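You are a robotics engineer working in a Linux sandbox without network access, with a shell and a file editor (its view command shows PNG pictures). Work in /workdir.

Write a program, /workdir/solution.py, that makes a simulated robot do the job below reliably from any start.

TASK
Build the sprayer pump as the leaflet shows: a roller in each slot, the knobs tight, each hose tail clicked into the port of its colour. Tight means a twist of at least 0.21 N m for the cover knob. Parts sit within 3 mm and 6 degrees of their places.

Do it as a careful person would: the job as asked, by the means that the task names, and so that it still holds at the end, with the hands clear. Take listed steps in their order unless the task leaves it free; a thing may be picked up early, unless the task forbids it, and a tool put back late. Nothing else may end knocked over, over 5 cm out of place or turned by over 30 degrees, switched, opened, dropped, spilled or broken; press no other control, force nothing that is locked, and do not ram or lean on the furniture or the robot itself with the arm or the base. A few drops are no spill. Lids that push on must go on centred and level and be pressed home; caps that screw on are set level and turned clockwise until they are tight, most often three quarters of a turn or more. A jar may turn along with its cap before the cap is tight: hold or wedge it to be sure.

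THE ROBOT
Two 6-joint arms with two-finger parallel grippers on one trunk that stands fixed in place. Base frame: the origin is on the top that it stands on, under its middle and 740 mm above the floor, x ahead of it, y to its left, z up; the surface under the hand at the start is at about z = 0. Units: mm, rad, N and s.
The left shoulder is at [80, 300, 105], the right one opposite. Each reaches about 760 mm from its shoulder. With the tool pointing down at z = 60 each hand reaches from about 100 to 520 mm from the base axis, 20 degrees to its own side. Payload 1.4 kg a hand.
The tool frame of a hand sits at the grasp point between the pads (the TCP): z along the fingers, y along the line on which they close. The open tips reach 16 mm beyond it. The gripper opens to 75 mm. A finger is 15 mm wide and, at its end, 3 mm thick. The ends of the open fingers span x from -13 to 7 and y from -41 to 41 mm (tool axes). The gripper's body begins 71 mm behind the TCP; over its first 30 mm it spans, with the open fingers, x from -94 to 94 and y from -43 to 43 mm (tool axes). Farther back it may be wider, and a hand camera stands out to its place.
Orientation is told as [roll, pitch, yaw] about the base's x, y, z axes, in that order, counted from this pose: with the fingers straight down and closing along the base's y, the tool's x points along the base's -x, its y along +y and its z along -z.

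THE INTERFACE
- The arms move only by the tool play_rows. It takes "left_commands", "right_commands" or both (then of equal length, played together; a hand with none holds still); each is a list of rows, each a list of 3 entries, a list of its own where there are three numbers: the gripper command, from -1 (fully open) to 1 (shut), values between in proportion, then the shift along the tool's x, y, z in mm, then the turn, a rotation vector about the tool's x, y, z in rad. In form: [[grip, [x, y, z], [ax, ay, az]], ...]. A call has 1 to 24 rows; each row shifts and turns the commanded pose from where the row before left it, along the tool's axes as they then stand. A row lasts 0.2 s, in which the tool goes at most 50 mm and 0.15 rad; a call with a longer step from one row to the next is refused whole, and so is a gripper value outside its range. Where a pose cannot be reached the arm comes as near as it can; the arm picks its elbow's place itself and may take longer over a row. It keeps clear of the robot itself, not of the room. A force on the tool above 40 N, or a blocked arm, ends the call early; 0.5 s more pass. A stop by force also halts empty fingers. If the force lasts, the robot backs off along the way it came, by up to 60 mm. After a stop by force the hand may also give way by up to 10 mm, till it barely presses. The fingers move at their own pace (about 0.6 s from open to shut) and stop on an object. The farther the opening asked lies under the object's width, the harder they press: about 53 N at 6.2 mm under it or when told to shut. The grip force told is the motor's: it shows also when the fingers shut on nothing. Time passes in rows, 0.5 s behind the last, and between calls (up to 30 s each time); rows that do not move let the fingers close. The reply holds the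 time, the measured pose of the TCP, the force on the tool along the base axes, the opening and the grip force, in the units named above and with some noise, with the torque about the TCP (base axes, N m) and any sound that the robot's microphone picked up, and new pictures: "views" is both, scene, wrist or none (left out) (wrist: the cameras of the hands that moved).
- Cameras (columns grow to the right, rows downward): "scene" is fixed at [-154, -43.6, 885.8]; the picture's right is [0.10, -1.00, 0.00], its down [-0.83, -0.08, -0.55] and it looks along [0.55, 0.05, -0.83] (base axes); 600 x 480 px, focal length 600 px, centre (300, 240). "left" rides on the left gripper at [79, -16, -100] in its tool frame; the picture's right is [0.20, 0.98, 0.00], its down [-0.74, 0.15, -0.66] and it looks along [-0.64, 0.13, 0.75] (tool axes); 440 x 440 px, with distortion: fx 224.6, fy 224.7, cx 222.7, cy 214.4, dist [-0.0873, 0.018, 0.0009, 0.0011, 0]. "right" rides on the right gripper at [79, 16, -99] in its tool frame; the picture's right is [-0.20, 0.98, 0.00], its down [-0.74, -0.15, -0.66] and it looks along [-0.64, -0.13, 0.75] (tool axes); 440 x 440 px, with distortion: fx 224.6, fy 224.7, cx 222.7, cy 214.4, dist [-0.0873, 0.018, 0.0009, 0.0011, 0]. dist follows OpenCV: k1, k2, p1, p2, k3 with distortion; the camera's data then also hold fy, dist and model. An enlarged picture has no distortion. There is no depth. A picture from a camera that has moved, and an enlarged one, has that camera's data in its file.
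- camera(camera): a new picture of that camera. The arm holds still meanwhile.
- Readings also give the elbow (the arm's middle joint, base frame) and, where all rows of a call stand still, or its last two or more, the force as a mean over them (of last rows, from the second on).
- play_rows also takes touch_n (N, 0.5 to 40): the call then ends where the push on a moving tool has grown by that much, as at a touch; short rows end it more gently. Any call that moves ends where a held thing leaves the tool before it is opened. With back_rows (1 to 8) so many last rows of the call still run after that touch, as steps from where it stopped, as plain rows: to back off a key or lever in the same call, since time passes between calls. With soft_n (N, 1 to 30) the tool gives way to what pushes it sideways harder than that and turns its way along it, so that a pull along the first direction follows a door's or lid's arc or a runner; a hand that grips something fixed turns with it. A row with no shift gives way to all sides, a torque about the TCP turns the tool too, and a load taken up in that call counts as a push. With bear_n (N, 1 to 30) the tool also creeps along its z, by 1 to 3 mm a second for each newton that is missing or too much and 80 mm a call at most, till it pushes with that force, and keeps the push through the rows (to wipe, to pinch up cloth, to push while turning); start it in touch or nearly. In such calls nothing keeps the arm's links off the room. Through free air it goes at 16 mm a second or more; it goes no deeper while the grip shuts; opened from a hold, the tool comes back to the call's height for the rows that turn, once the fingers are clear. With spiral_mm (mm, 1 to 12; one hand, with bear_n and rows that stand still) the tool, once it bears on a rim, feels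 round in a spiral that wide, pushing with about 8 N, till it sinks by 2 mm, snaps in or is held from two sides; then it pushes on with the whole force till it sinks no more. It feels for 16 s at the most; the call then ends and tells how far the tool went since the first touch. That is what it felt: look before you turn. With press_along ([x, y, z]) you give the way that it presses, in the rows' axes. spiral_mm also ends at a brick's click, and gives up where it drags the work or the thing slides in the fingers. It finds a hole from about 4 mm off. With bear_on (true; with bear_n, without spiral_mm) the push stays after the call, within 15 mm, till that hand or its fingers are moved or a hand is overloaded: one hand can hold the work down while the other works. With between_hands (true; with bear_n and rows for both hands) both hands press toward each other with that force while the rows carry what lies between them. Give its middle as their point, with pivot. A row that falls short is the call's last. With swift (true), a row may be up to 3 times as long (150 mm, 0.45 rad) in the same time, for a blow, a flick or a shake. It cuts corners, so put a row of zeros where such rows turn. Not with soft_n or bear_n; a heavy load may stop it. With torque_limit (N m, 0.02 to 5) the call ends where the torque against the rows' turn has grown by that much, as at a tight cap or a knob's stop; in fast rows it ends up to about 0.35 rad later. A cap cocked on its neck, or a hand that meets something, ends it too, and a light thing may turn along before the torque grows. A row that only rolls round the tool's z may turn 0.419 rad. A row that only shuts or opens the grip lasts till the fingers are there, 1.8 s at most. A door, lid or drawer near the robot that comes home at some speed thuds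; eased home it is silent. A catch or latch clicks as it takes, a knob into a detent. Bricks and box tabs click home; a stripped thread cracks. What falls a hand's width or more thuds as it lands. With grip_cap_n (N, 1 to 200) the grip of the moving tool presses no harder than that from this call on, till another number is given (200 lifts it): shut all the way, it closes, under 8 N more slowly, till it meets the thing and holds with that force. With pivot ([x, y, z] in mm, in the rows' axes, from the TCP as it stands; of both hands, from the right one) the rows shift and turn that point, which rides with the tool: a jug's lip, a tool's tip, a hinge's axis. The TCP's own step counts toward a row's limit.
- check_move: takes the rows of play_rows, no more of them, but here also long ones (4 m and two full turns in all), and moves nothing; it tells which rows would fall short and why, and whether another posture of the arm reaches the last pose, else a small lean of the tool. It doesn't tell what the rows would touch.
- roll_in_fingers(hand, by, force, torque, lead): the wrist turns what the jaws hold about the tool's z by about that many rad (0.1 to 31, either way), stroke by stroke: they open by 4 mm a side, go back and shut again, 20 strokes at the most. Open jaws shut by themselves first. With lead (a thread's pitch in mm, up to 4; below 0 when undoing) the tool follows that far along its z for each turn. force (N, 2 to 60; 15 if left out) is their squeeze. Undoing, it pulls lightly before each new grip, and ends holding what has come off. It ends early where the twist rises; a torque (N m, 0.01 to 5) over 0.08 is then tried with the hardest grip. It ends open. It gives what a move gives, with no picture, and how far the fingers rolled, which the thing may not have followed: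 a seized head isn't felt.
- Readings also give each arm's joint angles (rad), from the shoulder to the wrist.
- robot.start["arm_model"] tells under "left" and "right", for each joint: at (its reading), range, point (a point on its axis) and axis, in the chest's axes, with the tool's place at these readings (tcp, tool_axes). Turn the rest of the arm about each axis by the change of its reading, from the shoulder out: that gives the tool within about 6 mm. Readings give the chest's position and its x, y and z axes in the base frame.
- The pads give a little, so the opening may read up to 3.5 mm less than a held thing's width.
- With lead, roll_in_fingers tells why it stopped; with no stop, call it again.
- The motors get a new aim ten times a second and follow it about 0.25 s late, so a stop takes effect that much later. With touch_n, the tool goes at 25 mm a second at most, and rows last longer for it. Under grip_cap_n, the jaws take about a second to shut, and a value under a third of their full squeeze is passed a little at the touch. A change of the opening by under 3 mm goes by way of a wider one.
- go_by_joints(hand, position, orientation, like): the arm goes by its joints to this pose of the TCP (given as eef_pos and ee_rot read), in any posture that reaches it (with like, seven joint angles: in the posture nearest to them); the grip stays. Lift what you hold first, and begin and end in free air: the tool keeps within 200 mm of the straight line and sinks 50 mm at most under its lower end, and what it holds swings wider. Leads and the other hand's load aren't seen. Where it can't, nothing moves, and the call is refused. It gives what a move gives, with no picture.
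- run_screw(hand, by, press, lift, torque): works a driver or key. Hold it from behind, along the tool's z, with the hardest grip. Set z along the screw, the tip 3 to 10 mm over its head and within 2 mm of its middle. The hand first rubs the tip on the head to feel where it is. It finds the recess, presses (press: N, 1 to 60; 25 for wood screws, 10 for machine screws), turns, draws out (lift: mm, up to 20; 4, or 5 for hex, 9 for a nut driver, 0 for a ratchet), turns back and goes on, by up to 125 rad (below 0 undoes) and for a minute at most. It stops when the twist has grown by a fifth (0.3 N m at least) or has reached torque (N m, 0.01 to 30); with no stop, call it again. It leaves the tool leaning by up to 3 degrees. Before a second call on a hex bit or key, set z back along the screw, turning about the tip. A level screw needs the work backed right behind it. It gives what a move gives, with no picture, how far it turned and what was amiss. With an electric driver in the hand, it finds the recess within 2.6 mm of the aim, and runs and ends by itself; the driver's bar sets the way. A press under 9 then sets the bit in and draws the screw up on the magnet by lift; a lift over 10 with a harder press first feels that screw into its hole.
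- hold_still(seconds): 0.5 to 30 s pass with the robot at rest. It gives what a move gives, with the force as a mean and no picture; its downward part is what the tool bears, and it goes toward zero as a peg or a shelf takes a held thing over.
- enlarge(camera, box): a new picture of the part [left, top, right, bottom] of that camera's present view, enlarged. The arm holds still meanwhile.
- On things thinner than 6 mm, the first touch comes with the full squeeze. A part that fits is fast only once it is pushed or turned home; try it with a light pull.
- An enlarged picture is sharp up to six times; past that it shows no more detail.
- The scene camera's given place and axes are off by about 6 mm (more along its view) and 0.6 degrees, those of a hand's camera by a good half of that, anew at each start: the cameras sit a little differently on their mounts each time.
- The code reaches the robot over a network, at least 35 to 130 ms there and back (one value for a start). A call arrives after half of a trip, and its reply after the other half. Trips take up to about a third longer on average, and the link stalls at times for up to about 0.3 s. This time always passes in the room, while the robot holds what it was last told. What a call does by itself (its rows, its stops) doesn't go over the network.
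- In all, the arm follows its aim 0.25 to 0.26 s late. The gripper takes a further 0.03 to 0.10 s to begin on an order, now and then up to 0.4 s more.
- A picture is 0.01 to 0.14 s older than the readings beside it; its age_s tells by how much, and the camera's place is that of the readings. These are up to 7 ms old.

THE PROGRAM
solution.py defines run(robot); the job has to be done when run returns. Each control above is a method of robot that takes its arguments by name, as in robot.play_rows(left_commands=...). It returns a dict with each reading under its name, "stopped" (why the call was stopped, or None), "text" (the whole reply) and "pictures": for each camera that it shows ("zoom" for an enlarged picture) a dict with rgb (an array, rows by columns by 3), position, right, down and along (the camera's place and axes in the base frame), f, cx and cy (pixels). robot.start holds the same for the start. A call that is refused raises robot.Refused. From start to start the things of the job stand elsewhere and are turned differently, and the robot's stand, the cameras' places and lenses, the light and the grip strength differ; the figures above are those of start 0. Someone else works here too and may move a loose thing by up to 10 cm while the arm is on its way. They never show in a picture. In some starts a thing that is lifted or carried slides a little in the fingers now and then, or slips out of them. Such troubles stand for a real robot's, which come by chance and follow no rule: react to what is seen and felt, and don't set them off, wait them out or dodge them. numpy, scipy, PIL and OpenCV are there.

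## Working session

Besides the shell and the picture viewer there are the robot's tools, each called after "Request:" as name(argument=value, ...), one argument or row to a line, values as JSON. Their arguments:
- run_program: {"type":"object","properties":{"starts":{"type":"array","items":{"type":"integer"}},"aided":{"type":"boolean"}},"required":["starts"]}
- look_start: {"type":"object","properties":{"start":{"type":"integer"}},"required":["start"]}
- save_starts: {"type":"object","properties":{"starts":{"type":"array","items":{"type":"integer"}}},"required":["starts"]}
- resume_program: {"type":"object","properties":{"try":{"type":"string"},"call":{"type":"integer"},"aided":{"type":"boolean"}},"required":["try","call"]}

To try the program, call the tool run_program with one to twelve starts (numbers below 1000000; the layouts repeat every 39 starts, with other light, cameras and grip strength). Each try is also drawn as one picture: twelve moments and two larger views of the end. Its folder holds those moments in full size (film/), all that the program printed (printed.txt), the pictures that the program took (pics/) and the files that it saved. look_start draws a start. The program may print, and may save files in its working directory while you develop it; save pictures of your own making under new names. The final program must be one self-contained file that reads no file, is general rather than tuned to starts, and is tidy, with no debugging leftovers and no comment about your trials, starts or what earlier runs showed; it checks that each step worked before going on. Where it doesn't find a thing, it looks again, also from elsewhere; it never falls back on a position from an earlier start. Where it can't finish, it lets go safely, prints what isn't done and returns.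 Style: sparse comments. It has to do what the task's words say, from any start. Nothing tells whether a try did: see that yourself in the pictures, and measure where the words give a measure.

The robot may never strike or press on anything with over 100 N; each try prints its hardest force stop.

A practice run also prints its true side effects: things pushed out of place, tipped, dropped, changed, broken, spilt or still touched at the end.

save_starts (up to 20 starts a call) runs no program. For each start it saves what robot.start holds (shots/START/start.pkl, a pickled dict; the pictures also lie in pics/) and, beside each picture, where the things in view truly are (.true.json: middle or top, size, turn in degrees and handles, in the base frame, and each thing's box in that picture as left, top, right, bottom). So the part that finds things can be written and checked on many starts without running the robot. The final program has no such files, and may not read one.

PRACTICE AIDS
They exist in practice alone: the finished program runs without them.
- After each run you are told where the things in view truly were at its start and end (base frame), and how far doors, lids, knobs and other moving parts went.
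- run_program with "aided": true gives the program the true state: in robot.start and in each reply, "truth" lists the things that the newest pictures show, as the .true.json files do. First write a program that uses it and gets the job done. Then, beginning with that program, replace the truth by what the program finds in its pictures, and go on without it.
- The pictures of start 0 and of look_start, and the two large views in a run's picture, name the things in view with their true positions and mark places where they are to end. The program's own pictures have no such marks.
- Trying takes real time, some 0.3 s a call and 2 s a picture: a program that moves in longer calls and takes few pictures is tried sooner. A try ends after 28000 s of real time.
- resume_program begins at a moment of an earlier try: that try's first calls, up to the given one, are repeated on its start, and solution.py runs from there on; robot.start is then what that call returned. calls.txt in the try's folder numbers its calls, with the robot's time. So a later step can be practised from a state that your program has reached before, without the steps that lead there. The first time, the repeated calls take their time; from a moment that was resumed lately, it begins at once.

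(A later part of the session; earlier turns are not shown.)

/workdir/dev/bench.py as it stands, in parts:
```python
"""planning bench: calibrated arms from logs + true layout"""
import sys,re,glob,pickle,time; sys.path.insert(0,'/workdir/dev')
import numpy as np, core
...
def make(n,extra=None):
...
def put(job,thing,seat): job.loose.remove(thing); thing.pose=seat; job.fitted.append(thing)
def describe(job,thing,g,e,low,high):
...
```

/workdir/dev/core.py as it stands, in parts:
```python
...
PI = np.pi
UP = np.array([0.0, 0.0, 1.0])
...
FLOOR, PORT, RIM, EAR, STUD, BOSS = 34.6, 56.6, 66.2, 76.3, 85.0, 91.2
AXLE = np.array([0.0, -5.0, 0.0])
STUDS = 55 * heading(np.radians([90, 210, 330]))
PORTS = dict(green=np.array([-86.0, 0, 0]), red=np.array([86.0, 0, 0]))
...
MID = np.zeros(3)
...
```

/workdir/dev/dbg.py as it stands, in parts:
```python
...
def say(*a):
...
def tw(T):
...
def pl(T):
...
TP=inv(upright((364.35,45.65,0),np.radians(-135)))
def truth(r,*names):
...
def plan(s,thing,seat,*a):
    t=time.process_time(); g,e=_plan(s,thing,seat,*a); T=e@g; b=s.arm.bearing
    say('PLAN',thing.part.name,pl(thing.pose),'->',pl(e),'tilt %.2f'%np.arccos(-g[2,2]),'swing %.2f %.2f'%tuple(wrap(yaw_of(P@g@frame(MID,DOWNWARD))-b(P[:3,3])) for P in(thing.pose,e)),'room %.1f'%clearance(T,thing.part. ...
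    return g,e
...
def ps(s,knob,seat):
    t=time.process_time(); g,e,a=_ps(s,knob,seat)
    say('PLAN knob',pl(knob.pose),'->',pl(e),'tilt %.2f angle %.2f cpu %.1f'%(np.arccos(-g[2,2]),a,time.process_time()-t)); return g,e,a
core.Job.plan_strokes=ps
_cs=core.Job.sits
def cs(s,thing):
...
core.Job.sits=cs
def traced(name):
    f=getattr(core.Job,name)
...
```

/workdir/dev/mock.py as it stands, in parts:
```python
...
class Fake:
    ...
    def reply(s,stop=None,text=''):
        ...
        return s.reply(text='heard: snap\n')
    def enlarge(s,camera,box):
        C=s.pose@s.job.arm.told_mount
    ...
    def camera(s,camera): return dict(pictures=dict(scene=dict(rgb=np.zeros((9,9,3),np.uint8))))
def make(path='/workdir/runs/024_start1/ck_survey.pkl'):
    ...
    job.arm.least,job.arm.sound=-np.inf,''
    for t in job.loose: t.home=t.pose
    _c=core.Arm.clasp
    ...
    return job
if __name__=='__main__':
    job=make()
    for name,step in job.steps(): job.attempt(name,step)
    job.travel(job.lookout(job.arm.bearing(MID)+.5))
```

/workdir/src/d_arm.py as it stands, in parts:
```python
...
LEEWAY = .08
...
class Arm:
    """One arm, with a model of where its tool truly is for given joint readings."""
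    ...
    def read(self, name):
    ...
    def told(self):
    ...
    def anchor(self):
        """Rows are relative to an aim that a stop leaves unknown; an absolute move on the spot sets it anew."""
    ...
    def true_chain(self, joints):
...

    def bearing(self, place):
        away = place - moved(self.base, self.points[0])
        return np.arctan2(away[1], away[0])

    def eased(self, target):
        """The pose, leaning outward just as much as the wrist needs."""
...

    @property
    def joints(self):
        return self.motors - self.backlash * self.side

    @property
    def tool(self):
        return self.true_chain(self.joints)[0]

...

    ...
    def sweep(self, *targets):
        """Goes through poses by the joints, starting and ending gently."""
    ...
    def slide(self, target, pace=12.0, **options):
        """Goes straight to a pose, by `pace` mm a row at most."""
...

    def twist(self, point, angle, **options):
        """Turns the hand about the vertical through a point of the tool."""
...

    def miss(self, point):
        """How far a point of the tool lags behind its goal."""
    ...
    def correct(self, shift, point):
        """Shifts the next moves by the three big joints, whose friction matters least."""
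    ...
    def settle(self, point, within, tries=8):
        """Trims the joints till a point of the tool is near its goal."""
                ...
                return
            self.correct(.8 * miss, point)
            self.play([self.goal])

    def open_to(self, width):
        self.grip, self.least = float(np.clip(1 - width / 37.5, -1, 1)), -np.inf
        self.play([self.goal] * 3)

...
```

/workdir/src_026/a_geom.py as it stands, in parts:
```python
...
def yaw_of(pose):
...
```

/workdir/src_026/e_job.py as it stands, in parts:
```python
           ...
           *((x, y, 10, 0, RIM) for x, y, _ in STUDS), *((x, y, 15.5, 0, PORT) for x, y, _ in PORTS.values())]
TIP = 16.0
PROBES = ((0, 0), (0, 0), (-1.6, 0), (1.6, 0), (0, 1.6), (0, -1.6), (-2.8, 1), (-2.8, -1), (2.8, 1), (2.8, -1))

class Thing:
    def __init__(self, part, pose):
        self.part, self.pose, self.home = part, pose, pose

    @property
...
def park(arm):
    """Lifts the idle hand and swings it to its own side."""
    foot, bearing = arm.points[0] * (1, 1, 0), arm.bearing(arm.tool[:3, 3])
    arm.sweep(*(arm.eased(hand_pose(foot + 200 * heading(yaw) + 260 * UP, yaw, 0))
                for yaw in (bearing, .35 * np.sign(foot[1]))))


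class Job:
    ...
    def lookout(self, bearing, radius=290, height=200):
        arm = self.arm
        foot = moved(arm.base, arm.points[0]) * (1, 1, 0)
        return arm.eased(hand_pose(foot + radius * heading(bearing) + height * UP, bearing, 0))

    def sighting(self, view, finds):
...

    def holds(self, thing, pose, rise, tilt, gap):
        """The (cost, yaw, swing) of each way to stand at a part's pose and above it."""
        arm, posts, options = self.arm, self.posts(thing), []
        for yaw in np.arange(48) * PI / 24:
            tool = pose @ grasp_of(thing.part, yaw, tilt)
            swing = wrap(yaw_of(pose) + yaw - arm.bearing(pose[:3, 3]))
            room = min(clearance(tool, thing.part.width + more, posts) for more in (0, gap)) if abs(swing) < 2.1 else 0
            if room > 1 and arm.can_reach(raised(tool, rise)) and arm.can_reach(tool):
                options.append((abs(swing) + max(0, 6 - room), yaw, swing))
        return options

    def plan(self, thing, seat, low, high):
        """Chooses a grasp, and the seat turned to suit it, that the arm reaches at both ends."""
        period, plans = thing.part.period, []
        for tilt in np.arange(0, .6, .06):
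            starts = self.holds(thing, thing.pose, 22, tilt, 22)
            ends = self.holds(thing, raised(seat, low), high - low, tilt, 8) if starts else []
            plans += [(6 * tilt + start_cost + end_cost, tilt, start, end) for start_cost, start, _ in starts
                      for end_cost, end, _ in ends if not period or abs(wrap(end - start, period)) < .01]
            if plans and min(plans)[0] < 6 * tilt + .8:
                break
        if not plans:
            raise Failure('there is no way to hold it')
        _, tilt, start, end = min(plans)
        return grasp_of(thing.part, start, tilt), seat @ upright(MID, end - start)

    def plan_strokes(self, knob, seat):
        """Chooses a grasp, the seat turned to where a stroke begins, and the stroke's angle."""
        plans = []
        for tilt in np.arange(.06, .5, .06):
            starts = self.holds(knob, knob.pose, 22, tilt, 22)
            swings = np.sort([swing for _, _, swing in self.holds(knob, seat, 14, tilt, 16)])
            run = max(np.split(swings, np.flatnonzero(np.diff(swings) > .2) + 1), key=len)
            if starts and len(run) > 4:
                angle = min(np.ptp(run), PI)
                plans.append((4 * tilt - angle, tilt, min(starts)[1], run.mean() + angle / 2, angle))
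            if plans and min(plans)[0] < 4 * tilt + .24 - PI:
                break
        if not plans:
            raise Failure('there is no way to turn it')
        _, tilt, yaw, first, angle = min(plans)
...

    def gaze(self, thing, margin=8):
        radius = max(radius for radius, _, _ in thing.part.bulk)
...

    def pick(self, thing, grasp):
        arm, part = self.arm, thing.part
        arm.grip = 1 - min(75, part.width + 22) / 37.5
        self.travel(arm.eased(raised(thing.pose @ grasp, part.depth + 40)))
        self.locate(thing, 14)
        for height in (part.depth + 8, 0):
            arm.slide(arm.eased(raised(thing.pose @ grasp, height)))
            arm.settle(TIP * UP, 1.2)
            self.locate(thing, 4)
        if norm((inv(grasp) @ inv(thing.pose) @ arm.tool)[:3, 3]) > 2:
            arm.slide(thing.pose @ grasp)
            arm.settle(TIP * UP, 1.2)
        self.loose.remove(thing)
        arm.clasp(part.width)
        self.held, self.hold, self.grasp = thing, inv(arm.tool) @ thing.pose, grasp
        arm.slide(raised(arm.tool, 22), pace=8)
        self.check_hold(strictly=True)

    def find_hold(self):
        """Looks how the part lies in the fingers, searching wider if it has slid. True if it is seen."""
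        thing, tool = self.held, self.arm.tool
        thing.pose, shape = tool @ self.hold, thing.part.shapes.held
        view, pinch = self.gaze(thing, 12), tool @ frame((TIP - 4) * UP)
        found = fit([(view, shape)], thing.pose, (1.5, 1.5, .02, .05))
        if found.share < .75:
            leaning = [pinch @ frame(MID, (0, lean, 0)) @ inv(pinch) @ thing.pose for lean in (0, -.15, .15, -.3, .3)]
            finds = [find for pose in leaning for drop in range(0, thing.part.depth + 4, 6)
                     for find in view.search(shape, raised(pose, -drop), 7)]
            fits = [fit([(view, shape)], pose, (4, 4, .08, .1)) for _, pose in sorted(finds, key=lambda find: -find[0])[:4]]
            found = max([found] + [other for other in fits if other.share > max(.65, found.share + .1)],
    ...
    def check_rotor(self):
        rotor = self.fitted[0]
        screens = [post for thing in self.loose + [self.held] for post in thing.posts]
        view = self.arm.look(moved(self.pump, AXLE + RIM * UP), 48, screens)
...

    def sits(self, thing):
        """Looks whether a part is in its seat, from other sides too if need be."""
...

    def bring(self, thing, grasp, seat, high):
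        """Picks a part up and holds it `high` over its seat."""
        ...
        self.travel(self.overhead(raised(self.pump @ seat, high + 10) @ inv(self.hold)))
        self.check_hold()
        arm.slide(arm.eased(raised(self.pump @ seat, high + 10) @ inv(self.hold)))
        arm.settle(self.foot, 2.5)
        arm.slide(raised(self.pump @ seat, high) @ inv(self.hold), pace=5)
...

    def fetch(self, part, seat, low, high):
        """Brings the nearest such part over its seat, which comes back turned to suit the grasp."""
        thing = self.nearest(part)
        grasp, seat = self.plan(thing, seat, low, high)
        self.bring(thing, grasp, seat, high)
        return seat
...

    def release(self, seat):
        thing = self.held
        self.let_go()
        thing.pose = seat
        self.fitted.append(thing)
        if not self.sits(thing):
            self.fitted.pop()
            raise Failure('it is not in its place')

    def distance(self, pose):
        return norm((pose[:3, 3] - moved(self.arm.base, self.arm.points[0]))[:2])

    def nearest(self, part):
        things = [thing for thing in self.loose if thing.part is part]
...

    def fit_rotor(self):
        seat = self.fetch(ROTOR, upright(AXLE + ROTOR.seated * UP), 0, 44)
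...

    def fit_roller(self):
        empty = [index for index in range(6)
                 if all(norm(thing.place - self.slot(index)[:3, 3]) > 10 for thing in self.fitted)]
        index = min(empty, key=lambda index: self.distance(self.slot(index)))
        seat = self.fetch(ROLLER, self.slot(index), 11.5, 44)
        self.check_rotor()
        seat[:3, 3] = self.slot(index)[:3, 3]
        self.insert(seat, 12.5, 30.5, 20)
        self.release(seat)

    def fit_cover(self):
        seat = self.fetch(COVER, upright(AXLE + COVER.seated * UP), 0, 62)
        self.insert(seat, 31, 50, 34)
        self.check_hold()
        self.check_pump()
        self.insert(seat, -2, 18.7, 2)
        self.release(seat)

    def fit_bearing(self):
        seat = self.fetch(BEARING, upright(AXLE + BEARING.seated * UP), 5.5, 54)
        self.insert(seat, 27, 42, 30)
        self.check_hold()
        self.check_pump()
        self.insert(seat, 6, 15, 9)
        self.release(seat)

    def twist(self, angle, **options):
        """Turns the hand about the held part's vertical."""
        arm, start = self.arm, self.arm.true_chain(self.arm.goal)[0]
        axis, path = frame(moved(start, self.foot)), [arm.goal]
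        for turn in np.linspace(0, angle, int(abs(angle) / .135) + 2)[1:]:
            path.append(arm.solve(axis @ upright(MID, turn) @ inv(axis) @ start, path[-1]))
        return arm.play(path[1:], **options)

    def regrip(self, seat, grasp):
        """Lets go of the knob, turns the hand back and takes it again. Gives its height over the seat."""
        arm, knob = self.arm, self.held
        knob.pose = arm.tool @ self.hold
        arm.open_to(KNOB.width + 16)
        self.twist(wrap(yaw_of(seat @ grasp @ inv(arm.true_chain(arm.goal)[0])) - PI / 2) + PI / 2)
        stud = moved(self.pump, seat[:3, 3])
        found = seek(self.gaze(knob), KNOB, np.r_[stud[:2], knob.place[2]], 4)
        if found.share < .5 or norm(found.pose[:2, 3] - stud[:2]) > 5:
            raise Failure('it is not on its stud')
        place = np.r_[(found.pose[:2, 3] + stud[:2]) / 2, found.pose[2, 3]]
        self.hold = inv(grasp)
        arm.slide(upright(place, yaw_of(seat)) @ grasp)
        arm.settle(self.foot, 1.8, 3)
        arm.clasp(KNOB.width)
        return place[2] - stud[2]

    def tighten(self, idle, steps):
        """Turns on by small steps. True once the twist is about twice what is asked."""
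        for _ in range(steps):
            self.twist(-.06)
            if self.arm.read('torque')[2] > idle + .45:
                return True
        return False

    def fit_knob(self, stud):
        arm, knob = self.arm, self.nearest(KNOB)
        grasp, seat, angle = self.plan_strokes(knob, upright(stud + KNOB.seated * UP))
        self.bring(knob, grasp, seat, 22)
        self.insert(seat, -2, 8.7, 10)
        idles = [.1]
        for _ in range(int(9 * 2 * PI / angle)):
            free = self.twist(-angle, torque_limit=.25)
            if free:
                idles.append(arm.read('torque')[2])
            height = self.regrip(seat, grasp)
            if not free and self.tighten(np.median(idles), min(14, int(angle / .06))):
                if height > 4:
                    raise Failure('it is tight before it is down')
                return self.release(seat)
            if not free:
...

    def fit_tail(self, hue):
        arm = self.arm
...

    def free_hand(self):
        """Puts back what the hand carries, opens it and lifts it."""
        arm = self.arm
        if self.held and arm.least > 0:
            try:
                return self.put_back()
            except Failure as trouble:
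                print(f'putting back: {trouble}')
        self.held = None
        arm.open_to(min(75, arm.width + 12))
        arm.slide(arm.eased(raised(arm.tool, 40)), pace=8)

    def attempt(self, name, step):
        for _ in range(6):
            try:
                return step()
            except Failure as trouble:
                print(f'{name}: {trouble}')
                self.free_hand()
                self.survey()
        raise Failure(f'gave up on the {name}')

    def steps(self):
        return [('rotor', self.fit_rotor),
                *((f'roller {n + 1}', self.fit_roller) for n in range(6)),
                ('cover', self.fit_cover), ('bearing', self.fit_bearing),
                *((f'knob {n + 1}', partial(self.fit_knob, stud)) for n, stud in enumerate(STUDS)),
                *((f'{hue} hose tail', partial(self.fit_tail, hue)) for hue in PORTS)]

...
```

```bash
cd /workdir && python3 - <<'EOF'
def sub(path,a,b):
    s=open(path).read(); assert s.count(a)==1,(path,a,s.count(a)); open(path,'w').write(s.replace(a,b))
def between(path,a,b,new):
    s=open(path).read(); i=s.index(a); j=s.index(b,i); open(path,'w').write(s[:i]+new+s[j:])
A='src/d_arm.py'; J='src/e_job.py'
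sub(A,'''            self.correct(.8 * miss, point)
            self.play([self.goal])
''','''            self.correct(.8 * miss, point)
            self.play([self.goal])
        if norm(self.miss(point)[:2]) > 5:
            raise Failure('the hand does not get to its place')
''')
sub(J,'''    def __init__(self, part, pose):
        self.part, self.pose, self.home = part, pose, pose
''','''    """One part: where it is, where it can be put back, where it would land if let go, how far off it sits."""

    def __init__(self, part, pose):
        self.part, self.pose, self.home, self.landing, self.offset = part, pose, pose, None, 0
''')
between(J,'    def holds(self','    def gaze(','''    def holds(self, thing, pose, rise, tilt, gap):
        """Each way for the hand to stand at a part's pose and above it."""
        arm, posts, options = self.arm, self.posts(thing), []
        for yaw in np.arange(48) * PI / 24:
            tool = pose @ grasp_of(thing.part, yaw, tilt)
            swing = wrap(yaw_of(pose) + yaw - arm.bearing(pose[:3, 3]))
            room = min(clearance(tool, thing.part.width + more, posts) for more in (0, gap)) if abs(swing) < 2.1 else 0
            leeway = min(arm.leeway(raised(tool, height)) for height in (rise, 0)) if room > 1 else 0
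            if leeway > .025:
                options.append(Way(abs(swing) + max(0, 6 - room) + 40 * max(0, .1 - leeway), yaw, swing, leeway))
        return options

    def plan(self, thing, seat, drop, high):
        """Chooses a grasp, and the seat turned to suit it, that the arm reaches at both ends."""
        period, plans = thing.part.period, []
        for tilt in sorted(np.arange(-5, 14) * .06, key=abs):
            if plans and min(plans)[0] < 6 * abs(tilt) + .45:
                break
            low = drop and drop + DIP * abs(tilt)
            starts = self.holds(thing, thing.pose, 22, tilt, 22)
            ends = self.holds(thing, raised(seat, low), high - low, tilt, 8) if starts else []
            plans += [(6 * abs(tilt) + start.cost + end.cost, tilt, start.yaw, end.yaw) for start in starts for end in ends
                      if not period or abs(wrap(end.yaw - start.yaw, period)) < .01]
        if not plans:
            raise Failure('there is no way to hold it')
        _, tilt, start, end = min(plans)
        return grasp_of(thing.part, start, tilt), seat @ upright(MID, end - start)

    def plan_strokes(self, thing, seat):
        """Chooses a grasp, the seat turned to where a stroke begins, and the stroke's angle."""
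        plans = []
        for tilt in np.arange(1, 12) * .06:
            if plans and min(plans)[0] < 4 * tilt - PI:
                break
            starts = self.holds(thing, thing.pose, 22, tilt, 22)
            swings = np.sort([way.swing for way in self.holds(thing, seat, 14, tilt, 16) if way.leeway > LEEWAY])
            run = max(np.split(swings, np.flatnonzero(np.diff(swings) > .2) + 1), key=len)
            if starts and len(run) > 4:
                angle = min(np.ptp(run), PI)
                plans.append((4 * tilt - angle, tilt, min(starts).yaw, run.mean() + angle / 2, angle))
        if not plans:
            raise Failure('there is no way to turn it')
        _, tilt, yaw, first, angle = min(plans)
        return grasp_of(thing.part, yaw, tilt), upright(seat[:3, 3], self.arm.bearing(seat[:3, 3]) + first - yaw), angle

''')
sub(J,"TIP = 16.0\n","Way = namedtuple('Way', 'cost yaw swing leeway')\nTIP, DIP = 16.0, 5.0  # the fingertips beyond the TCP; how much lower their corner is for each rad of tilt\n")
between(J,'    def pick(self','    def find_hold(','''    def pick(self, thing, grasp):
        arm, part = self.arm, thing.part
        arm.aim_grip(part.width + 22)
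        self.travel(arm.eased(raised(thing.pose @ grasp, part.depth + 40)))
        self.locate(thing, 14)
        arm.slide(arm.eased(raised(thing.pose @ grasp, part.depth + 8)))
        arm.settle(TIP * UP, 1.2)
        self.locate(thing, 4)
        for _ in range(2):
            arm.slide(thing.pose @ grasp)
            arm.settle(TIP * UP, 1.2)
            self.locate(thing, 4)
            if norm((inv(grasp) @ inv(thing.pose) @ arm.tool)[:3, 3]) < 2:
                break
        self.loose.remove(thing)
        arm.clasp(part.width)
        self.held, self.hold, self.grasp = thing, inv(arm.tool) @ thing.pose, grasp
        arm.slide(raised(arm.tool, 22), pace=8)
        self.check_hold(strictly=True)

    def straddle(self, pose, part):
        """Brings the open fingers down round a part on the pump."""
        arm = self.arm
        arm.aim_grip(part.width + 16)
        self.travel(arm.eased(raised(pose, part.depth + 15)))
        arm.settle(TIP * UP, 2)
        arm.slide(pose)

''')
sub(A,'''    def open_to(self, width):
        self.grip, self.least = float(np.clip(1 - width / 37.5, -1, 1)), -np.inf
''','''    def aim_grip(self, width):
        self.grip, self.least = float(np.clip(1 - width / 37.5, -1, 1)), -np.inf

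    def open_to(self, width):
        self.aim_grip(width)
''')
sub(J,"screens = [post for thing in self.loose + [self.held] for post in thing.posts]","screens = [post for thing in self.loose + [self.held] if thing for post in thing.posts]")
between(J,'    def sits(self','    def bring(','''    def inspect(self, thing):
        """How far off its seat a part is seen, from other sides too if need be; infinite if it is not there."""
        arm, part, seat = self.arm, thing.part, self.pump @ thing.pose
        shaft = [(*moved(self.pump, AXLE)[:2], 9, RIM, ROTOR.seated)] if part in (ROLLER, BEARING) else []
        play, yaws = 11 if part is ROLLER else 4, np.arange(-3, 4) * .15 if part.period else (0,)
        for swing in (None, 1, -1, 0):
            if swing is not None:
                yaw = arm.bearing(seat[:3, 3]) + swing
                self.travel(self.overhead(hand_pose(seat[:3, 3] + 30 * heading(yaw), yaw, 0)))
            view = arm.look(moved(seat, min(0, part.patch[2] + 9) * UP), 2 * part.patch[1] + 24, shaft)
            if len(view.outline(part.shapes.fitted, seat)) > 24:
                merit, pose = view.search(part.shapes.fitted, seat, play + 2, yaws)[0]
                if merit > (.65 if part is ROLLER else .35) and norm((pose - seat)[:3, 3]) < play:
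                    return norm((pose - seat)[:3, 3])
        return np.inf

    def sits(self, thing, seat):
        """Counts a part as fitted if it is seen in that seat."""
        self.fitted.append(thing)
        thing.pose = seat
        thing.offset = self.inspect(thing)
        if np.isinf(thing.offset):
            self.fitted.pop()
        return thing in self.fitted

''')
sub(J,'''        self.check_hold()
        arm.slide(arm.eased(raised(self.pump @ seat, high + 10) @ inv(self.hold)))
''','''        thing.landing = raised(seat, 8.7 * (thing.part is KNOB))
        self.check_hold()
        arm.slide(arm.eased(raised(self.pump @ seat, high + 10) @ inv(self.hold)))
''')
sub(J,'''    def fetch(self, part, seat, low, high):
        """Brings the nearest such part over its seat, which comes back turned to suit the grasp."""
        thing = self.nearest(part)
        grasp, seat = self.plan(thing, seat, low, high)
''','''    def fetch(self, part, seat, drop, high):
        """Brings the nearest such part over its seat, which comes back turned to suit the grasp."""
        thing = self.nearest(part, self.arm.shoulder)
        grasp, seat = self.plan(thing, seat, drop, high)
''')
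between(J,'    def release(self','    def fit_rotor(','''    def release(self, seat):
        thing = self.held
        self.let_go()
        if not self.sits(thing, seat):
            raise Failure('it is not in its place')

    def nearest(self, part, place):
        things = [thing for thing in self.loose if thing.part is part]
        if not things:
            raise Failure('it was not found')
        return min(things, key=lambda thing: norm((thing.place - place)[:2]))

''')
sub(A,'''    def bearing(self, place):
        away = place - moved(self.base, self.points[0])
''','''    @property
    def shoulder(self):
        return moved(self.base, self.points[0]) * (1, 1, 0)

    def bearing(self, place):
        away = place - self.shoulder
''')
sub(J,'''    foot, bearing = arm.points[0] * (1, 1, 0), arm.bearing(arm.tool[:3, 3])
    arm.sweep(*(arm.eased(hand_pose(foot + 200 * heading(yaw) + 260 * UP, yaw, 0))
                for yaw in (bearing, .35 * np.sign(foot[1]))))
''','''    arm.sweep(*(arm.eased(hand_pose(arm.shoulder + 200 * heading(yaw) + 260 * UP, yaw, 0))
                for yaw in (arm.bearing(arm.tool[:3, 3]), .35 * np.sign(arm.shoulder[1]))))
''')
sub(J,'''        arm = self.arm
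        foot = moved(arm.base, arm.points[0]) * (1, 1, 0)
        return arm.eased(hand_pose(foot + radius * heading(bearing) + height * UP, bearing, 0))
''','''        return self.arm.eased(hand_pose(self.arm.shoulder + radius * heading(bearing) + height * UP, bearing, 0))
''')
between(J,'    def fit_roller(self','    def fit_cover(','''    def fit_roller(self):
        empty = [index for index in range(6)
                 if all(norm(thing.place - self.slot(index)[:3, 3]) > 10 for thing in self.fitted)]
        index = min(empty, key=lambda index: norm(self.slot(index)[:3, 3] - self.arm.shoulder))
        seat = self.fetch(ROLLER, self.slot(index), 11.5, 44)
        self.check_rotor()
        seat[:3, 3] = self.slot(index)[:3, 3]
        self.insert(seat, 12.5 + DIP * (PI - lean_of(self.grasp)), 30.5, 20)
        self.release(seat)

    def turn_rotor(self, turn):
        """Turns the rotor clockwise by its shaft, by about that much, and leaves it square."""
        arm, rotor = self.arm, self.fitted[0]
        grasp, seat, stroke = self.plan_strokes(rotor, upright(rotor.place))
        self.straddle(self.pump @ seat @ upright(MID, -stroke / 2) @ grasp, ROTOR)
        for _ in range(int(turn / stroke) + 4):
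            self.check_rotor()
            turn += wrap(yaw_of(rotor.pose) - turn, PI / 3)
            if abs(turn) < .04:
                break
            step = min(turn, stroke)
            arm.twist(TIP * UP, step / 2)
            arm.settle(TIP * UP, 1)
            arm.clasp(ROTOR.width)
            arm.twist(TIP * UP, -step)
            arm.open_to(ROTOR.width + 16)
            turn, rotor.pose = turn - step, rotor.pose @ upright(MID, -step)
            arm.twist(TIP * UP, step / 2)
        arm.slide(arm.eased(raised(arm.tool, ROTOR.depth + 10)), pace=8)

    def settle_rollers(self):
        """A roller that stands out of its slot is pushed in by the bore's narrow side as the rotor turns once round."""
        strays = [thing for thing in self.fitted if thing.part is ROLLER and thing.offset > 2.2]
        self.check_rotor()
        if strays or abs(wrap(yaw_of(self.fitted[0].pose), PI / 3)) > .06:
            self.turn_rotor(2 * PI if strays else 0)
        for thing in strays:
            thing.pose = min(map(self.slot, range(6)), key=lambda slot: norm(slot[:3, 3] - thing.place))
            thing.offset = self.inspect(thing)
        if any(thing.offset > 3 for thing in strays):
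            raise Failure('one is not home in its slot')

''')
sub(J,"BEARING.seated * UP), 5.5, 54)","BEARING.seated * UP), 4.6, 54)")
between(J,'    def twist(self','    def fit_tail(','''    def regrip(self, seat, grasp):
        """Lets go of the knob, turns the hand back and takes it again. Gives its height over the seat."""
        arm, knob = self.arm, self.held
        knob.pose = arm.tool @ self.hold
        arm.open_to(KNOB.width + 16)
        if arm.adrift:
            arm.anchor()
        arm.twist(self.foot, wrap(yaw_of(seat @ grasp @ inv(arm.true_chain(arm.goal)[0])) - PI / 2) + PI / 2)
        stud = moved(self.pump, seat[:3, 3])
        found = seek(self.gaze(knob), KNOB, np.r_[stud[:2], knob.place[2]], 4)
        if found.share < .5 or norm(found.pose[:2, 3] - stud[:2]) > 5:
            raise Failure('it is not seen on its stud')
        place = np.r_[(found.pose[:2, 3] + stud[:2]) / 2, found.pose[2, 3]]
        self.hold, knob.landing = inv(grasp), raised(seat, place[2] - stud[2])
        arm.slide(upright(place, yaw_of(seat)) @ grasp)
        arm.settle(self.foot, 1.8, 3)
        arm.clasp(KNOB.width)
        return place[2] - stud[2]

    def tighten(self, idle, steps):
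        """Turns on by small steps. True once the twist is about twice what is asked."""
        for _ in range(steps):
            self.arm.twist(self.foot, -.06)
            if self.arm.read('torque')[2] > idle + .45:
                return True
        return False

    def fit_knob(self, stud):
        arm, knob = self.arm, self.nearest(KNOB, stud)
        grasp, seat, angle = self.plan_strokes(knob, upright(stud + KNOB.seated * UP))
        if norm((knob.place - stud)[:2]) < 10:
            self.straddle(self.pump @ upright(knob.place, yaw_of(seat)) @ grasp, KNOB)
            self.loose.remove(knob)
            self.held, self.hold, knob.home = knob, inv(grasp), None
            self.regrip(seat, grasp)
        else:
            self.bring(knob, grasp, seat, 22)
            self.insert(seat, -2, 8.7, 10)
            knob.home = None
        idles = [.1]
        for _ in range(int(9 * 2 * PI / angle)):
            free = arm.twist(self.foot, -angle, torque_limit=.25)
            if free:
                idles.append(arm.read('torque')[2])
            height = self.regrip(seat, grasp)
            if not free and self.tighten(np.median(idles), min(14, int(angle / .06))):
                if height > 4:
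                    raise Failure('it is tight before it is down')
                return self.release(seat)
            if not free:
                self.regrip(seat, grasp)
        raise Failure('it would not come tight')

''')
between(J,'    def free_hand(self','    def steps(','''    def free_hand(self):
        """Puts back what the hand carries. Where that can't be, opens, lifts and looks if the part is on the pump."""
        arm, thing = self.arm, self.held
        arm.adrift = True
        if thing and thing.home is not None and arm.least > 0:
            with suppress(Failure):
                return self.put_back()
        self.held = None
        arm.open_to(arm.width + 12)
        arm.slide(arm.eased(raised(arm.tool, 40)), pace=8)
        if thing and thing.landing is not None and self.sits(thing, thing.landing):
            if thing.part in (KNOB, *TAILS.values()):
                self.loose.append(self.fitted.pop())

    def attempt(self, name, step):
        count = len(self.fitted)
        for _ in range(6):
            try:
                return step()
            except Failure as trouble:
                print(f'{name}: {trouble}')
            self.free_hand()
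            self.survey()
            if len(self.fitted) > count:
                return
        raise Failure(f'gave up on the {name}')

''')
sub(J,"""                ('cover', self.fit_cover), ('bearing', self.fit_bearing),""","""                ('seating of the rollers', self.settle_rollers), ('cover', self.fit_cover), ('bearing', self.fit_bearing),""")
EOF
./build.sh; cat > tmp/b2.py <<'EOF'
import sys; sys.path.insert(0,'/workdir/dev')
from bench import *
def whole(job):
    a=job.arm
    def go(part,seat,low,high):
        th=job.nearest(part,a.shoulder); t=time.process_time()
        try: g,e=job.plan(th,seat,low,high)
        except Failure as f: print('  FAIL',part.name,f); put(job,th,seat); return
        tilt=PI-lean_of(g); sg=np.sign(g[2,0])
        print('  %-8s'%part.name[:8],th.place[:2],seat[:2,3],describe(job,th,g,e,low and low+5*tilt,high),'cpu %.1f'%(time.process_time()-t)); put(job,th,e)
    go(ROTOR,upright(AXLE+ROTOR.seated*UP),0,44)
    for i in sorted(range(6),key=lambda i:norm(job.slot(i)[:3,3]-a.shoulder)): go(ROLLER,job.slot(i),11.5,44)
    g,s,ang=job.plan_strokes(job.fitted[0],upright(job.fitted[0].place)); print('  turn tilt %.2f angle %.2f'%(PI-lean_of(g),ang))
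    go(COVER,upright(AXLE+COVER.seated*UP),0,62); go(BEARING,upright(AXLE+BEARING.seated*UP),4.6,54)
    for st in STUDS:
        k=job.nearest(KNOB,st); g,s,ang=job.plan_strokes(k,upright(st+KNOB.seated*UP)); print('  knob',k.place[:2],'tilt %.2f angle %.2f'%(PI-lean_of(g),ang)); put(job,k,s)
    for h in PORTS: go(TAILS[h],upright(PORTS[h]+TAILS[h].seated*UP),0,34)
if __name__=='__main__':
    for n,extra in ((13,None),(1,None),(0,None),(13,[0,0,-1,-3,0,0]),(1,[0,0,0,-3,0,-2])):
        job=make(n,extra); print('start',n,np.degrees(job.arm.offsets)); whole(job)
EOF
python3 tmp/b2.py
```

```text
start 13 [ 2.18  1.05 -1.01 -5.47  0.17  1.45]
  rotor    [-185.5   60.5] [ 0. -5.] tilt -0.54 swing -0.21  0.13 room 18.3 pick 0.49(j3) e0.98 seat 0.60(j3) e1.60 cpu 11.8
  roller   [-166.  -86.] [ 11.85 -25.52] tilt -0.42 swing  0.06  0.41 room  2.7 pick 0.72(j3) e1.78 seat 0.52(j3) e1.62 cpu 5.2
  roller   [-216.  -86.] [-11.85 -25.52] tilt -0.42 swing -0.04 -0.69 room  2.7 pick 0.69(j3) e1.63 seat 0.43(j3) e1.55 cpu 6.7
  roller   [-166.  -34.] [23.7 -5. ] tilt  0.12 swing  1.70 -2.04 room  2.8 pick 0.12(j3) e1.17 seat 0.12(j3) e1.38 cpu 6.5
  roller   [-266.  -86.] [-23.7  -5. ] tilt  0.12 swing -1.82  2.03 room  3.0 pick 0.10(j3) e1.09 seat 0.11(j3) e1.34 cpu 7.8
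  roller   [-216.  -34.] [11.85 15.52] tilt -0.24 swing  0.03 -0.62 room  2.8 pick 0.27(j3) e1.01 seat 0.15(j3) e1.08 cpu 9.6
  roller   [-266.  -34.] [-11.85  15.52] tilt -0.24 swing -0.05  0.37 room  2.8 pick 0.10(j3) e0.63 seat 0.18(j3) e1.07 cpu 13.2
  turn tilt 0.24 angle 2.23
  cover    [204.  44.] [ 0. -5.] tilt -0.30 swing  0.05 -0.40 room 13.3 pick 0.32(j3) e1.01 seat 0.14(j3) e1.13 cpu 8.4
  bearing  [ -60. -110.] [ 0. -5.] tilt -0.30 swing  0.03 -0.00 room  1.4 pick 0.65(j3) e1.97 seat 0.18(j3) e1.15 cpu 8.7
  knob [150. -80.] tilt 0.48 angle 2.09
  knob [211. -80.] tilt 0.24 angle 2.36
  knob [274. -80.] tilt 0.24 angle 2.49
  green ho [  10.  -110.5] [-86.   0.] tilt -0.24 swing  0.11 -0.07 room  7.8 pick 0.51(j3) e1.91 seat 0.17(j3) e1.04 cpu 4.3
  red hose [  70.  -110.5] [86.  0.] tilt -0.18 swing  0.05  0.08 room  6.2 pick 0.44(j3) e1.86 seat 0.13(j3) e1.09 cpu 2.6
start 1 [ 0.33  1.12 -0.52 -3.52 -0.73 -5.8 ]
  rotor    [-185.5   60.5] [ 0. -5.] tilt -0.48 swing -0.21  0.14 room 18.6 pick 0.44(j3) e0.93 seat 0.56(j3) e1.57 cpu 12.6
  roller   [-166.  -86.] [ 11.85 -25.52] tilt  0.00 swing  0.06 -2.06 room  2.9 pick 0.16(j3) e1.20 seat 0.14(j3) e1.47 cpu 4.1
  roller   [-216.  -86.] [-11.85 -25.52] tilt  0.00 swing  0.74  1.80 room  2.9 pick 0.10(j3) e1.05 seat 0.12(j3) e1.39 cpu 6.3
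  roller   [-166.  -34.] [23.7 -5. ] tilt  0.00 swing  1.17 -2.03 room  2.9 pick 0.10(j3) e1.06 seat 0.10(j3) e1.35 cpu 6.4
  roller   [-266.  -86.] [-23.7  -5. ] tilt -0.12 swing  0.00  1.00 room  2.8 pick 0.15(j3) e0.89 seat 0.09(j3) e1.12 cpu 8.0
  roller   [-216.  -34.] [11.85 15.52] tilt -0.18 swing  0.03 -0.61 room  2.8 pick 0.24(j3) e0.98 seat 0.14(j3) e1.07 cpu 8.2
  roller   [-266.  -34.] [-11.85  15.52] tilt -0.24 swing -0.05  0.38 room  2.8 pick 0.23(j3) e0.81 seat 0.26(j3) e1.16 cpu 11.3
  turn tilt 0.18 angle 2.62
  cover    [204.  44.] [ 0. -5.] tilt -0.24 swing  0.07 -0.39 room 13.7 pick 0.27(j3) e0.93 seat 0.12(j3) e1.10 cpu 7.0
  bearing  [ -60. -110.] [ 0. -5.] tilt -0.24 swing  0.03  0.01 room  1.5 pick 0.63(j3) e1.95 seat 0.15(j3) e1.12 cpu 8.6
  knob [150. -80.] tilt 0.36 angle 1.96
  knob [211. -80.] tilt 0.12 angle 2.62
  knob [274. -80.] tilt 0.06 angle 3.14
  green ho [  10.  -110.5] [-86.   0.] tilt -0.18 swing  0.13 -0.06 room  9.6 pick 0.49(j3) e1.89 seat 0.14(j3) e1.00 cpu 3.6
  red hose [  70.  -110.5] [86.  0.] tilt -0.12 swing -0.06 -0.04 room  9.3 pick 0.42(j3) e1.84 seat 0.10(j3) e1.05 cpu 2.1
start 0 [-0.23  0.94 -0.55  0.26 -1.19  0.14]
  rotor    [-185.5   60.5] [ 0. -5.] tilt -0.42 swing -0.05  0.31 room 19.0 pick 0.42(j3) e0.86 seat 0.51(j3) e1.48 cpu 11.9
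  roller   [-166.  -86.] [ 11.85 -25.52] tilt  0.00 swing -0.05 -2.02 room  2.9 pick 0.25(j3) e1.29 seat 0.14(j5) e1.49 cpu 5.2
  roller   [-216.  -86.] [-11.85 -25.52] tilt  0.00 swing -0.02  1.84 room  2.9 pick 0.16(j3) e1.06 seat 0.18(j3) e1.43 cpu 5.5
  roller   [-166.  -34.] [23.7 -5. ] tilt  0.00 swing  0.02 -1.34 room  2.9 pick 0.10(j3) e0.91 seat 0.10(j3) e1.18 cpu 5.5
  roller   [-266.  -86.] [-23.7  -5. ] tilt -0.06 swing  0.02  0.90 room  2.9 pick 0.14(j3) e0.87 seat 0.10(j3) e1.09 cpu 6.3
  roller   [-216.  -34.] [11.85 15.52] tilt -0.12 swing  0.05 -0.32 room  2.8 pick 0.22(j3) e0.94 seat 0.14(j3) e0.99 cpu 6.9
  roller   [-266.  -34.] [-11.85  15.52] tilt -0.24 swing -0.04  0.41 room  2.8 pick 0.35(j3) e0.95 seat 0.32(j3) e1.20 cpu 10.2
  turn tilt 0.06 angle 3.14
  cover    [204.  44.] [ 0. -5.] tilt -0.24 swing  0.11 -0.35 room 13.7 pick 0.32(j3) e0.92 seat 0.19(j3) e1.13 cpu 7.1
  bearing  [ -60. -110.] [ 0. -5.] tilt -0.18 swing -0.05  0.04 room  1.5 pick 0.62(j3) e1.91 seat 0.11(j3) e1.03 cpu 9.1
  knob [150. -80.] tilt 0.36 angle 2.23
  knob [211. -80.] tilt 0.06 angle 3.14
  knob [274. -80.] tilt 0.06 angle 3.14
  green ho [  10.  -110.5] [-86.   0.] tilt -0.12 swing  0.05 -0.16 room  9.3 pick 0.48(j3) e1.85 seat 0.11(j3) e0.94 cpu 2.2
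  red hose [  70.  -110.5] [86.  0.] tilt -0.12 swing -0.01 -0.00 room  9.3 pick 0.48(j3) e1.84 seat 0.16(j3) e1.06 cpu 2.1
start 13 [ 2.18  1.05 -2.01 -8.47  0.17  1.45]
  rotor    [-185.5   60.5] [ 0. -5.] tilt -0.54 swing -0.21  0.13 room 18.3 pick 0.44(j3) e1.00 seat 0.55(j3) e1.62 cpu 12.4
  roller   [-166.  -86.] [ 11.85 -25.52] tilt -0.42 swing  0.06  0.41 room  2.7 pick 0.67(j3) e1.79 seat 0.46(j3) e1.64 cpu 4.1
  roller   [-216.  -86.] [-11.85 -25.52] tilt -0.42 swing -0.04 -0.69 room  2.7 pick 0.64(j3) e1.65 seat 0.38(j3) e1.57 cpu 5.4
  roller   [-166.  -34.] [23.7 -5. ] tilt -0.54 swing -0.00  1.10 room  2.6 pick 0.81(j3) e1.76 seat 0.24(j3) e1.43 cpu 7.3
  roller   [-266.  -86.] [-23.7  -5. ] tilt  0.18 swing -1.95  2.03 room  3.1 pick 0.14(j3) e1.23 seat 0.10(j3) e1.40 cpu 9.0
  roller   [-216.  -34.] [11.85 15.52] tilt -0.24 swing  0.03 -0.62 room  2.8 pick 0.22(j3) e1.03 seat 0.10(j3) e1.10 cpu 9.8
  roller   [-266.  -34.] [-11.85  15.52] tilt -0.24 swing -0.05  0.37 room  2.8 pick 0.05(j3) e0.64 seat 0.13(j3) e1.09 cpu 13.1
  turn tilt 0.36 angle 2.36
  cover    [204.  44.] [ 0. -5.] tilt -0.30 swing  0.18 -0.26 room 13.1 pick 0.27(j3) e1.02 seat 0.11(j3) e1.15 cpu 8.6
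  bearing  [ -60. -110.] [ 0. -5.] tilt -0.30 swing  0.03 -0.00 room  1.4 pick 0.60(j3) e1.99 seat 0.13(j3) e1.17 cpu 9.6
  knob [150. -80.] tilt 0.42 angle 1.70
  knob [211. -80.] tilt 0.36 angle 2.36
  knob [274. -80.] tilt 0.30 angle 2.36
  green ho [  10.  -110.5] [-86.   0.] tilt -0.24 swing  0.11 -0.07 room  7.8 pick 0.45(j3) e1.93 seat 0.11(j3) e1.05 cpu 5.5
  red hose [  70.  -110.5] [86.  0.] tilt -0.24 swing -0.08 -0.06 room  5.9 pick 0.46(j3) e1.94 seat 0.18(j3) e1.23 cpu 4.4
start 1 [ 0.33  1.12 -0.52 -6.52 -0.73 -7.8 ]
  rotor    [-185.5   60.5] [ 0. -5.] tilt -0.48 swing -0.21  0.14 room 18.6 pick 0.39(j3) e0.93 seat 0.51(j3) e1.57 cpu 11.6
  roller   [-166.  -86.] [ 11.85 -25.52] tilt  0.00 swing  0.06 -2.06 room  2.9 pick 0.11(j3) e1.20 seat 0.08(j3) e1.47 cpu 5.3
  roller   [-216.  -86.] [-11.85 -25.52] tilt -0.42 swing -0.04 -0.69 room  2.7 pick 0.70(j3) e1.69 seat 0.43(j3) e1.61 cpu 6.4
  roller   [-166.  -34.] [23.7 -5. ] tilt  0.06 swing  1.57 -2.03 room  3.0 pick 0.11(j3) e1.19 seat 0.09(j3) e1.39 cpu 7.1
  roller   [-266.  -86.] [-23.7  -5. ] tilt  0.18 swing  1.70  1.91 room  3.1 pick 0.10(j3) e1.12 seat 0.12(j3) e1.38 cpu 8.3
  roller   [-216.  -34.] [11.85 15.52] tilt -0.18 swing  0.03 -0.48 room  2.8 pick 0.19(j3) e0.98 seat 0.10(j3) e1.07 cpu 9.0
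  roller   [-266.  -34.] [-11.85  15.52] tilt -0.24 swing -0.05  0.38 room  2.8 pick 0.18(j3) e0.81 seat 0.20(j3) e1.16 cpu 11.1
  turn tilt 0.24 angle 2.36
  cover    [204.  44.] [ 0. -5.] tilt -0.30 swing  0.07 -0.39 room 13.3 pick 0.35(j3) e1.09 seat 0.16(j3) e1.21 cpu 6.4
  bearing  [ -60. -110.] [ 0. -5.] tilt -0.24 swing  0.03  0.01 room  1.5 pick 0.58(j3) e1.95 seat 0.10(j3) e1.12 cpu 7.1
  knob [150. -80.] tilt 0.36 angle 1.83
  knob [211. -80.] tilt 0.30 angle 2.62
  knob [274. -80.] tilt 0.24 angle 2.62
  green ho [  10.  -110.5] [-86.   0.] tilt -0.18 swing  0.13 -0.06 room  9.6 pick 0.44(j3) e1.89 seat 0.09(j3) e1.00 cpu 3.4
  red hose [  70.  -110.5] [86.  0.] tilt -0.18 swing -0.06 -0.04 room  7.6 pick 0.44(j3) e1.90 seat 0.15(j3) e1.17 cpu 2.3
```

```bash
cd /workdir && cat > tmp/b3.py <<'EOF'
import sys; sys.path.insert(0,'/workdir/dev'); sys.path.insert(0,'/workdir/tmp')
from b2 import *
import cProfile,pstats
job=make(0)
cProfile.run('whole(job)','/tmp/prof'); pstats.Stats('/tmp/prof').sort_stats('cumtime').print_stats(18)
EOF
python3 tmp/b3.py | tail -32 | cut -c1-170
```

```text
  knob [211. -80.] tilt 0.06 angle 3.14
  knob [274. -80.] tilt 0.06 angle 3.14
  green ho [  10.  -110.5] [-86.   0.] tilt -0.12 swing  0.05 -0.16 room  9.3 pick 0.48(j3) e1.85 seat 0.11(j3) e0.94 cpu 2.2
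  red hose [  70.  -110.5] [86.  0.] tilt -0.12 swing -0.01 -0.00 room  9.3 pick 0.48(j3) e1.84 seat 0.16(j3) e1.06 cpu 2.3
Mon Dec 21 21:26:44 2026    /tmp/prof

         51582446 function calls (51457973 primitive calls) in 97.308 seconds

   Ordered by: cumulative time
   List reduced from 226 to 18 due to restriction <18>

   ncalls  tottime  percall  cumtime  percall filename:lineno(function)
        1    0.000    0.000   97.308   97.308 {built-in method builtins.exec}
        1    0.000    0.000   97.308   97.308 <string>:1(<module>)
        1    0.000    0.000   97.308   97.308 /workdir/tmp/b2.py:3(whole)
      327    0.150    0.000   97.193    0.297 /workdir/dev/core.py:910(holds)
142576/18153    0.115    0.000   95.106    0.005 {built-in method builtins.min}
       11    0.001    0.000   89.995    8.181 /workdir/tmp/b2.py:5(go)
       11    0.013    0.001   89.915    8.174 /workdir/dev/core.py:922(plan)
    22164    0.033    0.000   84.646    0.004 /workdir/dev/core.py:917(<genexpr>)
    14776    0.115    0.000   83.956    0.006 /workdir/dev/core.py:547(leeway)
    14798    0.099    0.000   83.126    0.006 /workdir/dev/core.py:540(reach)
    14798    3.436    0.000   77.899    0.005 /workdir/dev/core.py:528(solve)
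   152009    0.967    0.000   48.238    0.000 /workdir/dev/core.py:524(true_chain)
   152009   12.002    0.000   46.570    0.000 /workdir/dev/core.py:516(chain)
   974178    1.205    0.000   24.224    0.000 /workdir/dev/core.py:27(rot)
   974178   22.517    0.000   22.517    0.000 {Rodrigues}
   137211    4.062    0.000   13.559    0.000 /workdir/dev/core.py:50(turn_of)
    31407    0.047    0.000   10.407    0.000 /workdir/dev/core.py:916(<genexpr>)
    20949    3.405    0.000   10.367    0.000 /workdir/dev/core.py:772(clearance)
```

```bash
cd /workdir && cat > tmp/ed.py <<'EOF'
def sub(path,a,b):
    s=open(path).read(); assert s.count(a)==1,(path,a,s.count(a)); open(path,'w').write(s.replace(a,b))
def between(path,a,b,new):
    s=open(path).read(); i=s.index(a); j=s.index(b,i); open(path,'w').write(s[:i]+new+s[j:])
A='/workdir/src/d_arm.py'; J='/workdir/src/e_job.py'; V='/workdir/src/c_vision.py'; B='/workdir/src/b_shapes.py'; G='/workdir/src/a_geom.py'; D='/workdir/dev/dbg.py'
EOF
python3 - <<'EOF'
import sys; sys.path.insert(0,'/workdir/tmp')
from ed import *
between(J,'    def holds(self','    def plan_strokes(','''    def ways(self, thing, pose, rise, tilt, gap, budget=np.inf):
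        """Each way for the hand to stand at a part's pose and above it."""
        arm, posts, ways = self.arm, self.posts(thing), []
        for yaw in np.arange(48) * PI / 24:
            swing = wrap(yaw_of(pose) + yaw - arm.bearing(pose[:3, 3]))
            if abs(swing) > min(2.1, budget):
                continue
            tool = pose @ grasp_of(thing.part, yaw, tilt)
            room = min(clearance(tool, thing.part.width + more, posts) for more in (0, gap))
            cost = abs(swing) + max(0, 6 - room)
            leeway = arm.leeway(raised(tool, rise)) if room > 1 and cost < budget else 0
            leeway = min(leeway, arm.leeway(tool)) if leeway > .025 else 0
            if leeway > .025:
                ways.append(Way(cost + 40 * max(0, .1 - leeway), yaw, swing, leeway))
        return ways

    def plan(self, thing, seat, drop, high):
        """Chooses a grasp, and the seat turned to suit it, that the arm reaches at both ends."""
        period, plans = thing.part.period, [(np.inf, 0, 0, 0)]
        for tilt in sorted(np.arange(-5, 14) * .06, key=abs):
            low, budget = drop and drop + DIP * abs(tilt), min(plans)[0] - 6 * abs(tilt)
            ends = self.ways(thing, raised(seat, low), high - low, tilt, 8, budget)
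            starts = self.ways(thing, thing.pose, 22, tilt, 22, budget - min(ends).cost) if ends else []
            plans += [(6 * abs(tilt) + start.cost + end.cost, tilt, start.yaw, end.yaw) for start in starts for end in ends
                      if not period or abs(wrap(end.yaw - start.yaw, period)) < .01]
        if len(plans) == 1:
            raise Failure('there is no way to hold it')
        _, tilt, start, end = min(plans)
        return grasp_of(thing.part, start, tilt), seat @ upright(MID, end - start)

''')
s=open(J).read().replace('self.holds(','self.ways('); open(J,'w').write(s)
# dev hooks
between(D,'_cs=core.Job.sits','def traced','''_cs=core.Job.inspect
def cs(s,thing):
    _se=core.View.search; R=[]
    def se(v,shape,pose,*a):
        f=_se(v,shape,pose,*a); say('  SEATV',thing.part.name.split()[-1],'v%d'%v.id,'merit %.2f off'%f[0][0],(f[0][1]-pose)[:3,3]); return f
    core.View.search=se
    try: r=_cs(s,thing)
    finally: core.View.search=_se
    say('  SEAT',thing.part.name,'%.2f'%r)
    if LAST[0]:
        T=[t for t in things(LAST[0]) if thing.part.name in t['name'] and (thing.part is not COVER or 'knob' not in t['name'])]
        if T:
            t=min(T,key=lambda t:norm((moved(TP,t['centre'])-thing.place)[:2])); say('  SEATT',t['name'],'est seat',pl(s.pump@thing.pose),'true',moved(TP,t['centre']).round(1),round(t['yaw']+135,1),t['tilt'],t['foot_top_z'])
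    return r
core.Job.inspect=cs
_an=core.Arm.anchor
def an(s): _an(s); say('  ANCHOR',s.hand,'refused' if s.adrift else 'ok',tw(inv(s.aim)@s.told()))
core.Arm.anchor=an
_tr=core.Job.turn_rotor
def trn(s,turn):
    say('TURN',turn); truth(s.robot.camera(camera='left'),'roller','rotor'); _tr(s,turn); say('TURNED'); truth(s.robot.camera(camera='left'),'roller','rotor','body')
core.Job.turn_rotor=trn
''')
sub(D,"say('PLAN knob',","say('PLAN',knob.part.name,")
sub('/workdir/dev/mock.py',"    def enlarge(s,","    def go_by_joints(s,hand,position,orientation,like): return s.reply()\n    def enlarge(s,")
sub('/workdir/dev/mock.py',"for t in job.loose: t.home=t.pose","job.arm.adrift=True\n    for t in job.loose: t.home,t.landing,t.offset=t.pose,None,0")
sub('/workdir/dev/mock.py',"    for name,step in job.steps(): job.attempt(name,step)","""    for name,step in job.steps():
        if 'seating' in name: job.fitted[2].offset=4
        job.attempt(name,step)""")
EOF
./build.sh; cat > tmp/b3.py <<'EOF'
import sys; sys.path.insert(0,'/workdir/dev'); sys.path.insert(0,'/workdir/tmp')
from b2 import *
job=make(0); whole(job)
EOF
python3 tmp/b3.py; time python3 dev/mock.py; grep -E "^(STEP|FAIL|TURN|  ANCHOR)" /tmp/mock/dbg.txt | head -40
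```

```text
  rotor    [-185.5   60.5] [ 0. -5.] tilt -0.42 swing -0.05  0.31 room 19.0 pick 0.42(j3) e0.86 seat 0.51(j3) e1.48 cpu 8.3
  roller   [-166.  -86.] [ 11.85 -25.52] tilt  0.00 swing -0.05 -2.02 room  2.9 pick 0.25(j3) e1.29 seat 0.14(j5) e1.49 cpu 0.8
  roller   [-216.  -86.] [-11.85 -25.52] tilt  0.00 swing -0.02  1.84 room  2.9 pick 0.16(j3) e1.06 seat 0.18(j3) e1.43 cpu 0.8
  roller   [-166.  -34.] [23.7 -5. ] tilt  0.00 swing  0.02 -1.34 room  2.9 pick 0.10(j3) e0.91 seat 0.10(j3) e1.18 cpu 0.7
  roller   [-266.  -86.] [-23.7  -5. ] tilt -0.06 swing  0.02  0.90 room  2.9 pick 0.14(j3) e0.87 seat 0.10(j3) e1.09 cpu 1.0
  roller   [-216.  -34.] [11.85 15.52] tilt -0.12 swing  0.05 -0.32 room  2.8 pick 0.22(j3) e0.94 seat 0.14(j3) e0.99 cpu 1.4
  roller   [-266.  -34.] [-11.85  15.52] tilt -0.24 swing -0.04  0.41 room  2.8 pick 0.35(j3) e0.95 seat 0.32(j3) e1.20 cpu 2.2
  turn tilt 0.06 angle 3.14
  cover    [204.  44.] [ 0. -5.] tilt -0.24 swing  0.11 -0.35 room 13.7 pick 0.32(j3) e0.92 seat 0.19(j3) e1.13 cpu 3.4
  bearing  [ -60. -110.] [ 0. -5.] tilt -0.18 swing -0.05  0.04 room  1.5 pick 0.62(j3) e1.91 seat 0.11(j3) e1.03 cpu 2.2
  knob [150. -80.] tilt 0.36 angle 2.23
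  knob [211. -80.] tilt 0.06 angle 3.14
  knob [274. -80.] tilt 0.06 angle 3.14
  green ho [  10.  -110.5] [-86.   0.] tilt -0.12 swing  0.05 -0.16 room  9.3 pick 0.48(j3) e1.85 seat 0.11(j3) e0.94 cpu 1.2
  red hose [  70.  -110.5] [86.  0.] tilt -0.12 swing -0.01 -0.00 room  9.3 pick 0.48(j3) e1.84 seat 0.16(j3) e1.06 cpu 1.0
STEP rotor call 49 t 99 21:29:50
  ANCHOR left ok [0.00 0.00 0.00 | -0.00 0.00 -0.00]
STEP roller 1 call 90 t 37 21:29:58
STEP roller 2 call 124 t 74 21:29:59
STEP roller 3 call 161 t 118 21:30:00
STEP roller 4 call 196 t 153 21:30:02
STEP roller 5 call 233 t 192 21:30:04
STEP roller 6 call 270 t 232 21:30:06
STEP seating of the rollers call 306 t 267 21:30:09
TURN 6.283185307179586
TURNED
STEP cover call 333 t 309 21:30:12
STEP bearing call 381 t 351 21:30:15
STEP knob 1 call 422 t 387 21:30:17
  ANCHOR left ok [-0.00 0.00 0.00 | 0.00 -0.00 -0.00]
STEP knob 2 call 484 t 473 21:30:21
  ANCHOR left ok [0.00 0.00 -0.00 | -0.00 -0.00 0.00]
STEP knob 3 call 547 t 574 21:30:23
  ANCHOR left ok [0.00 0.00 0.00 | 0.00 0.00 0.00]
STEP green hose tail call 611 t 687 21:30:24
STEP red hose tail call 645 t 722 21:30:25
real	0m36.880s
user	0m36.786s
sys	0m0.300s
```

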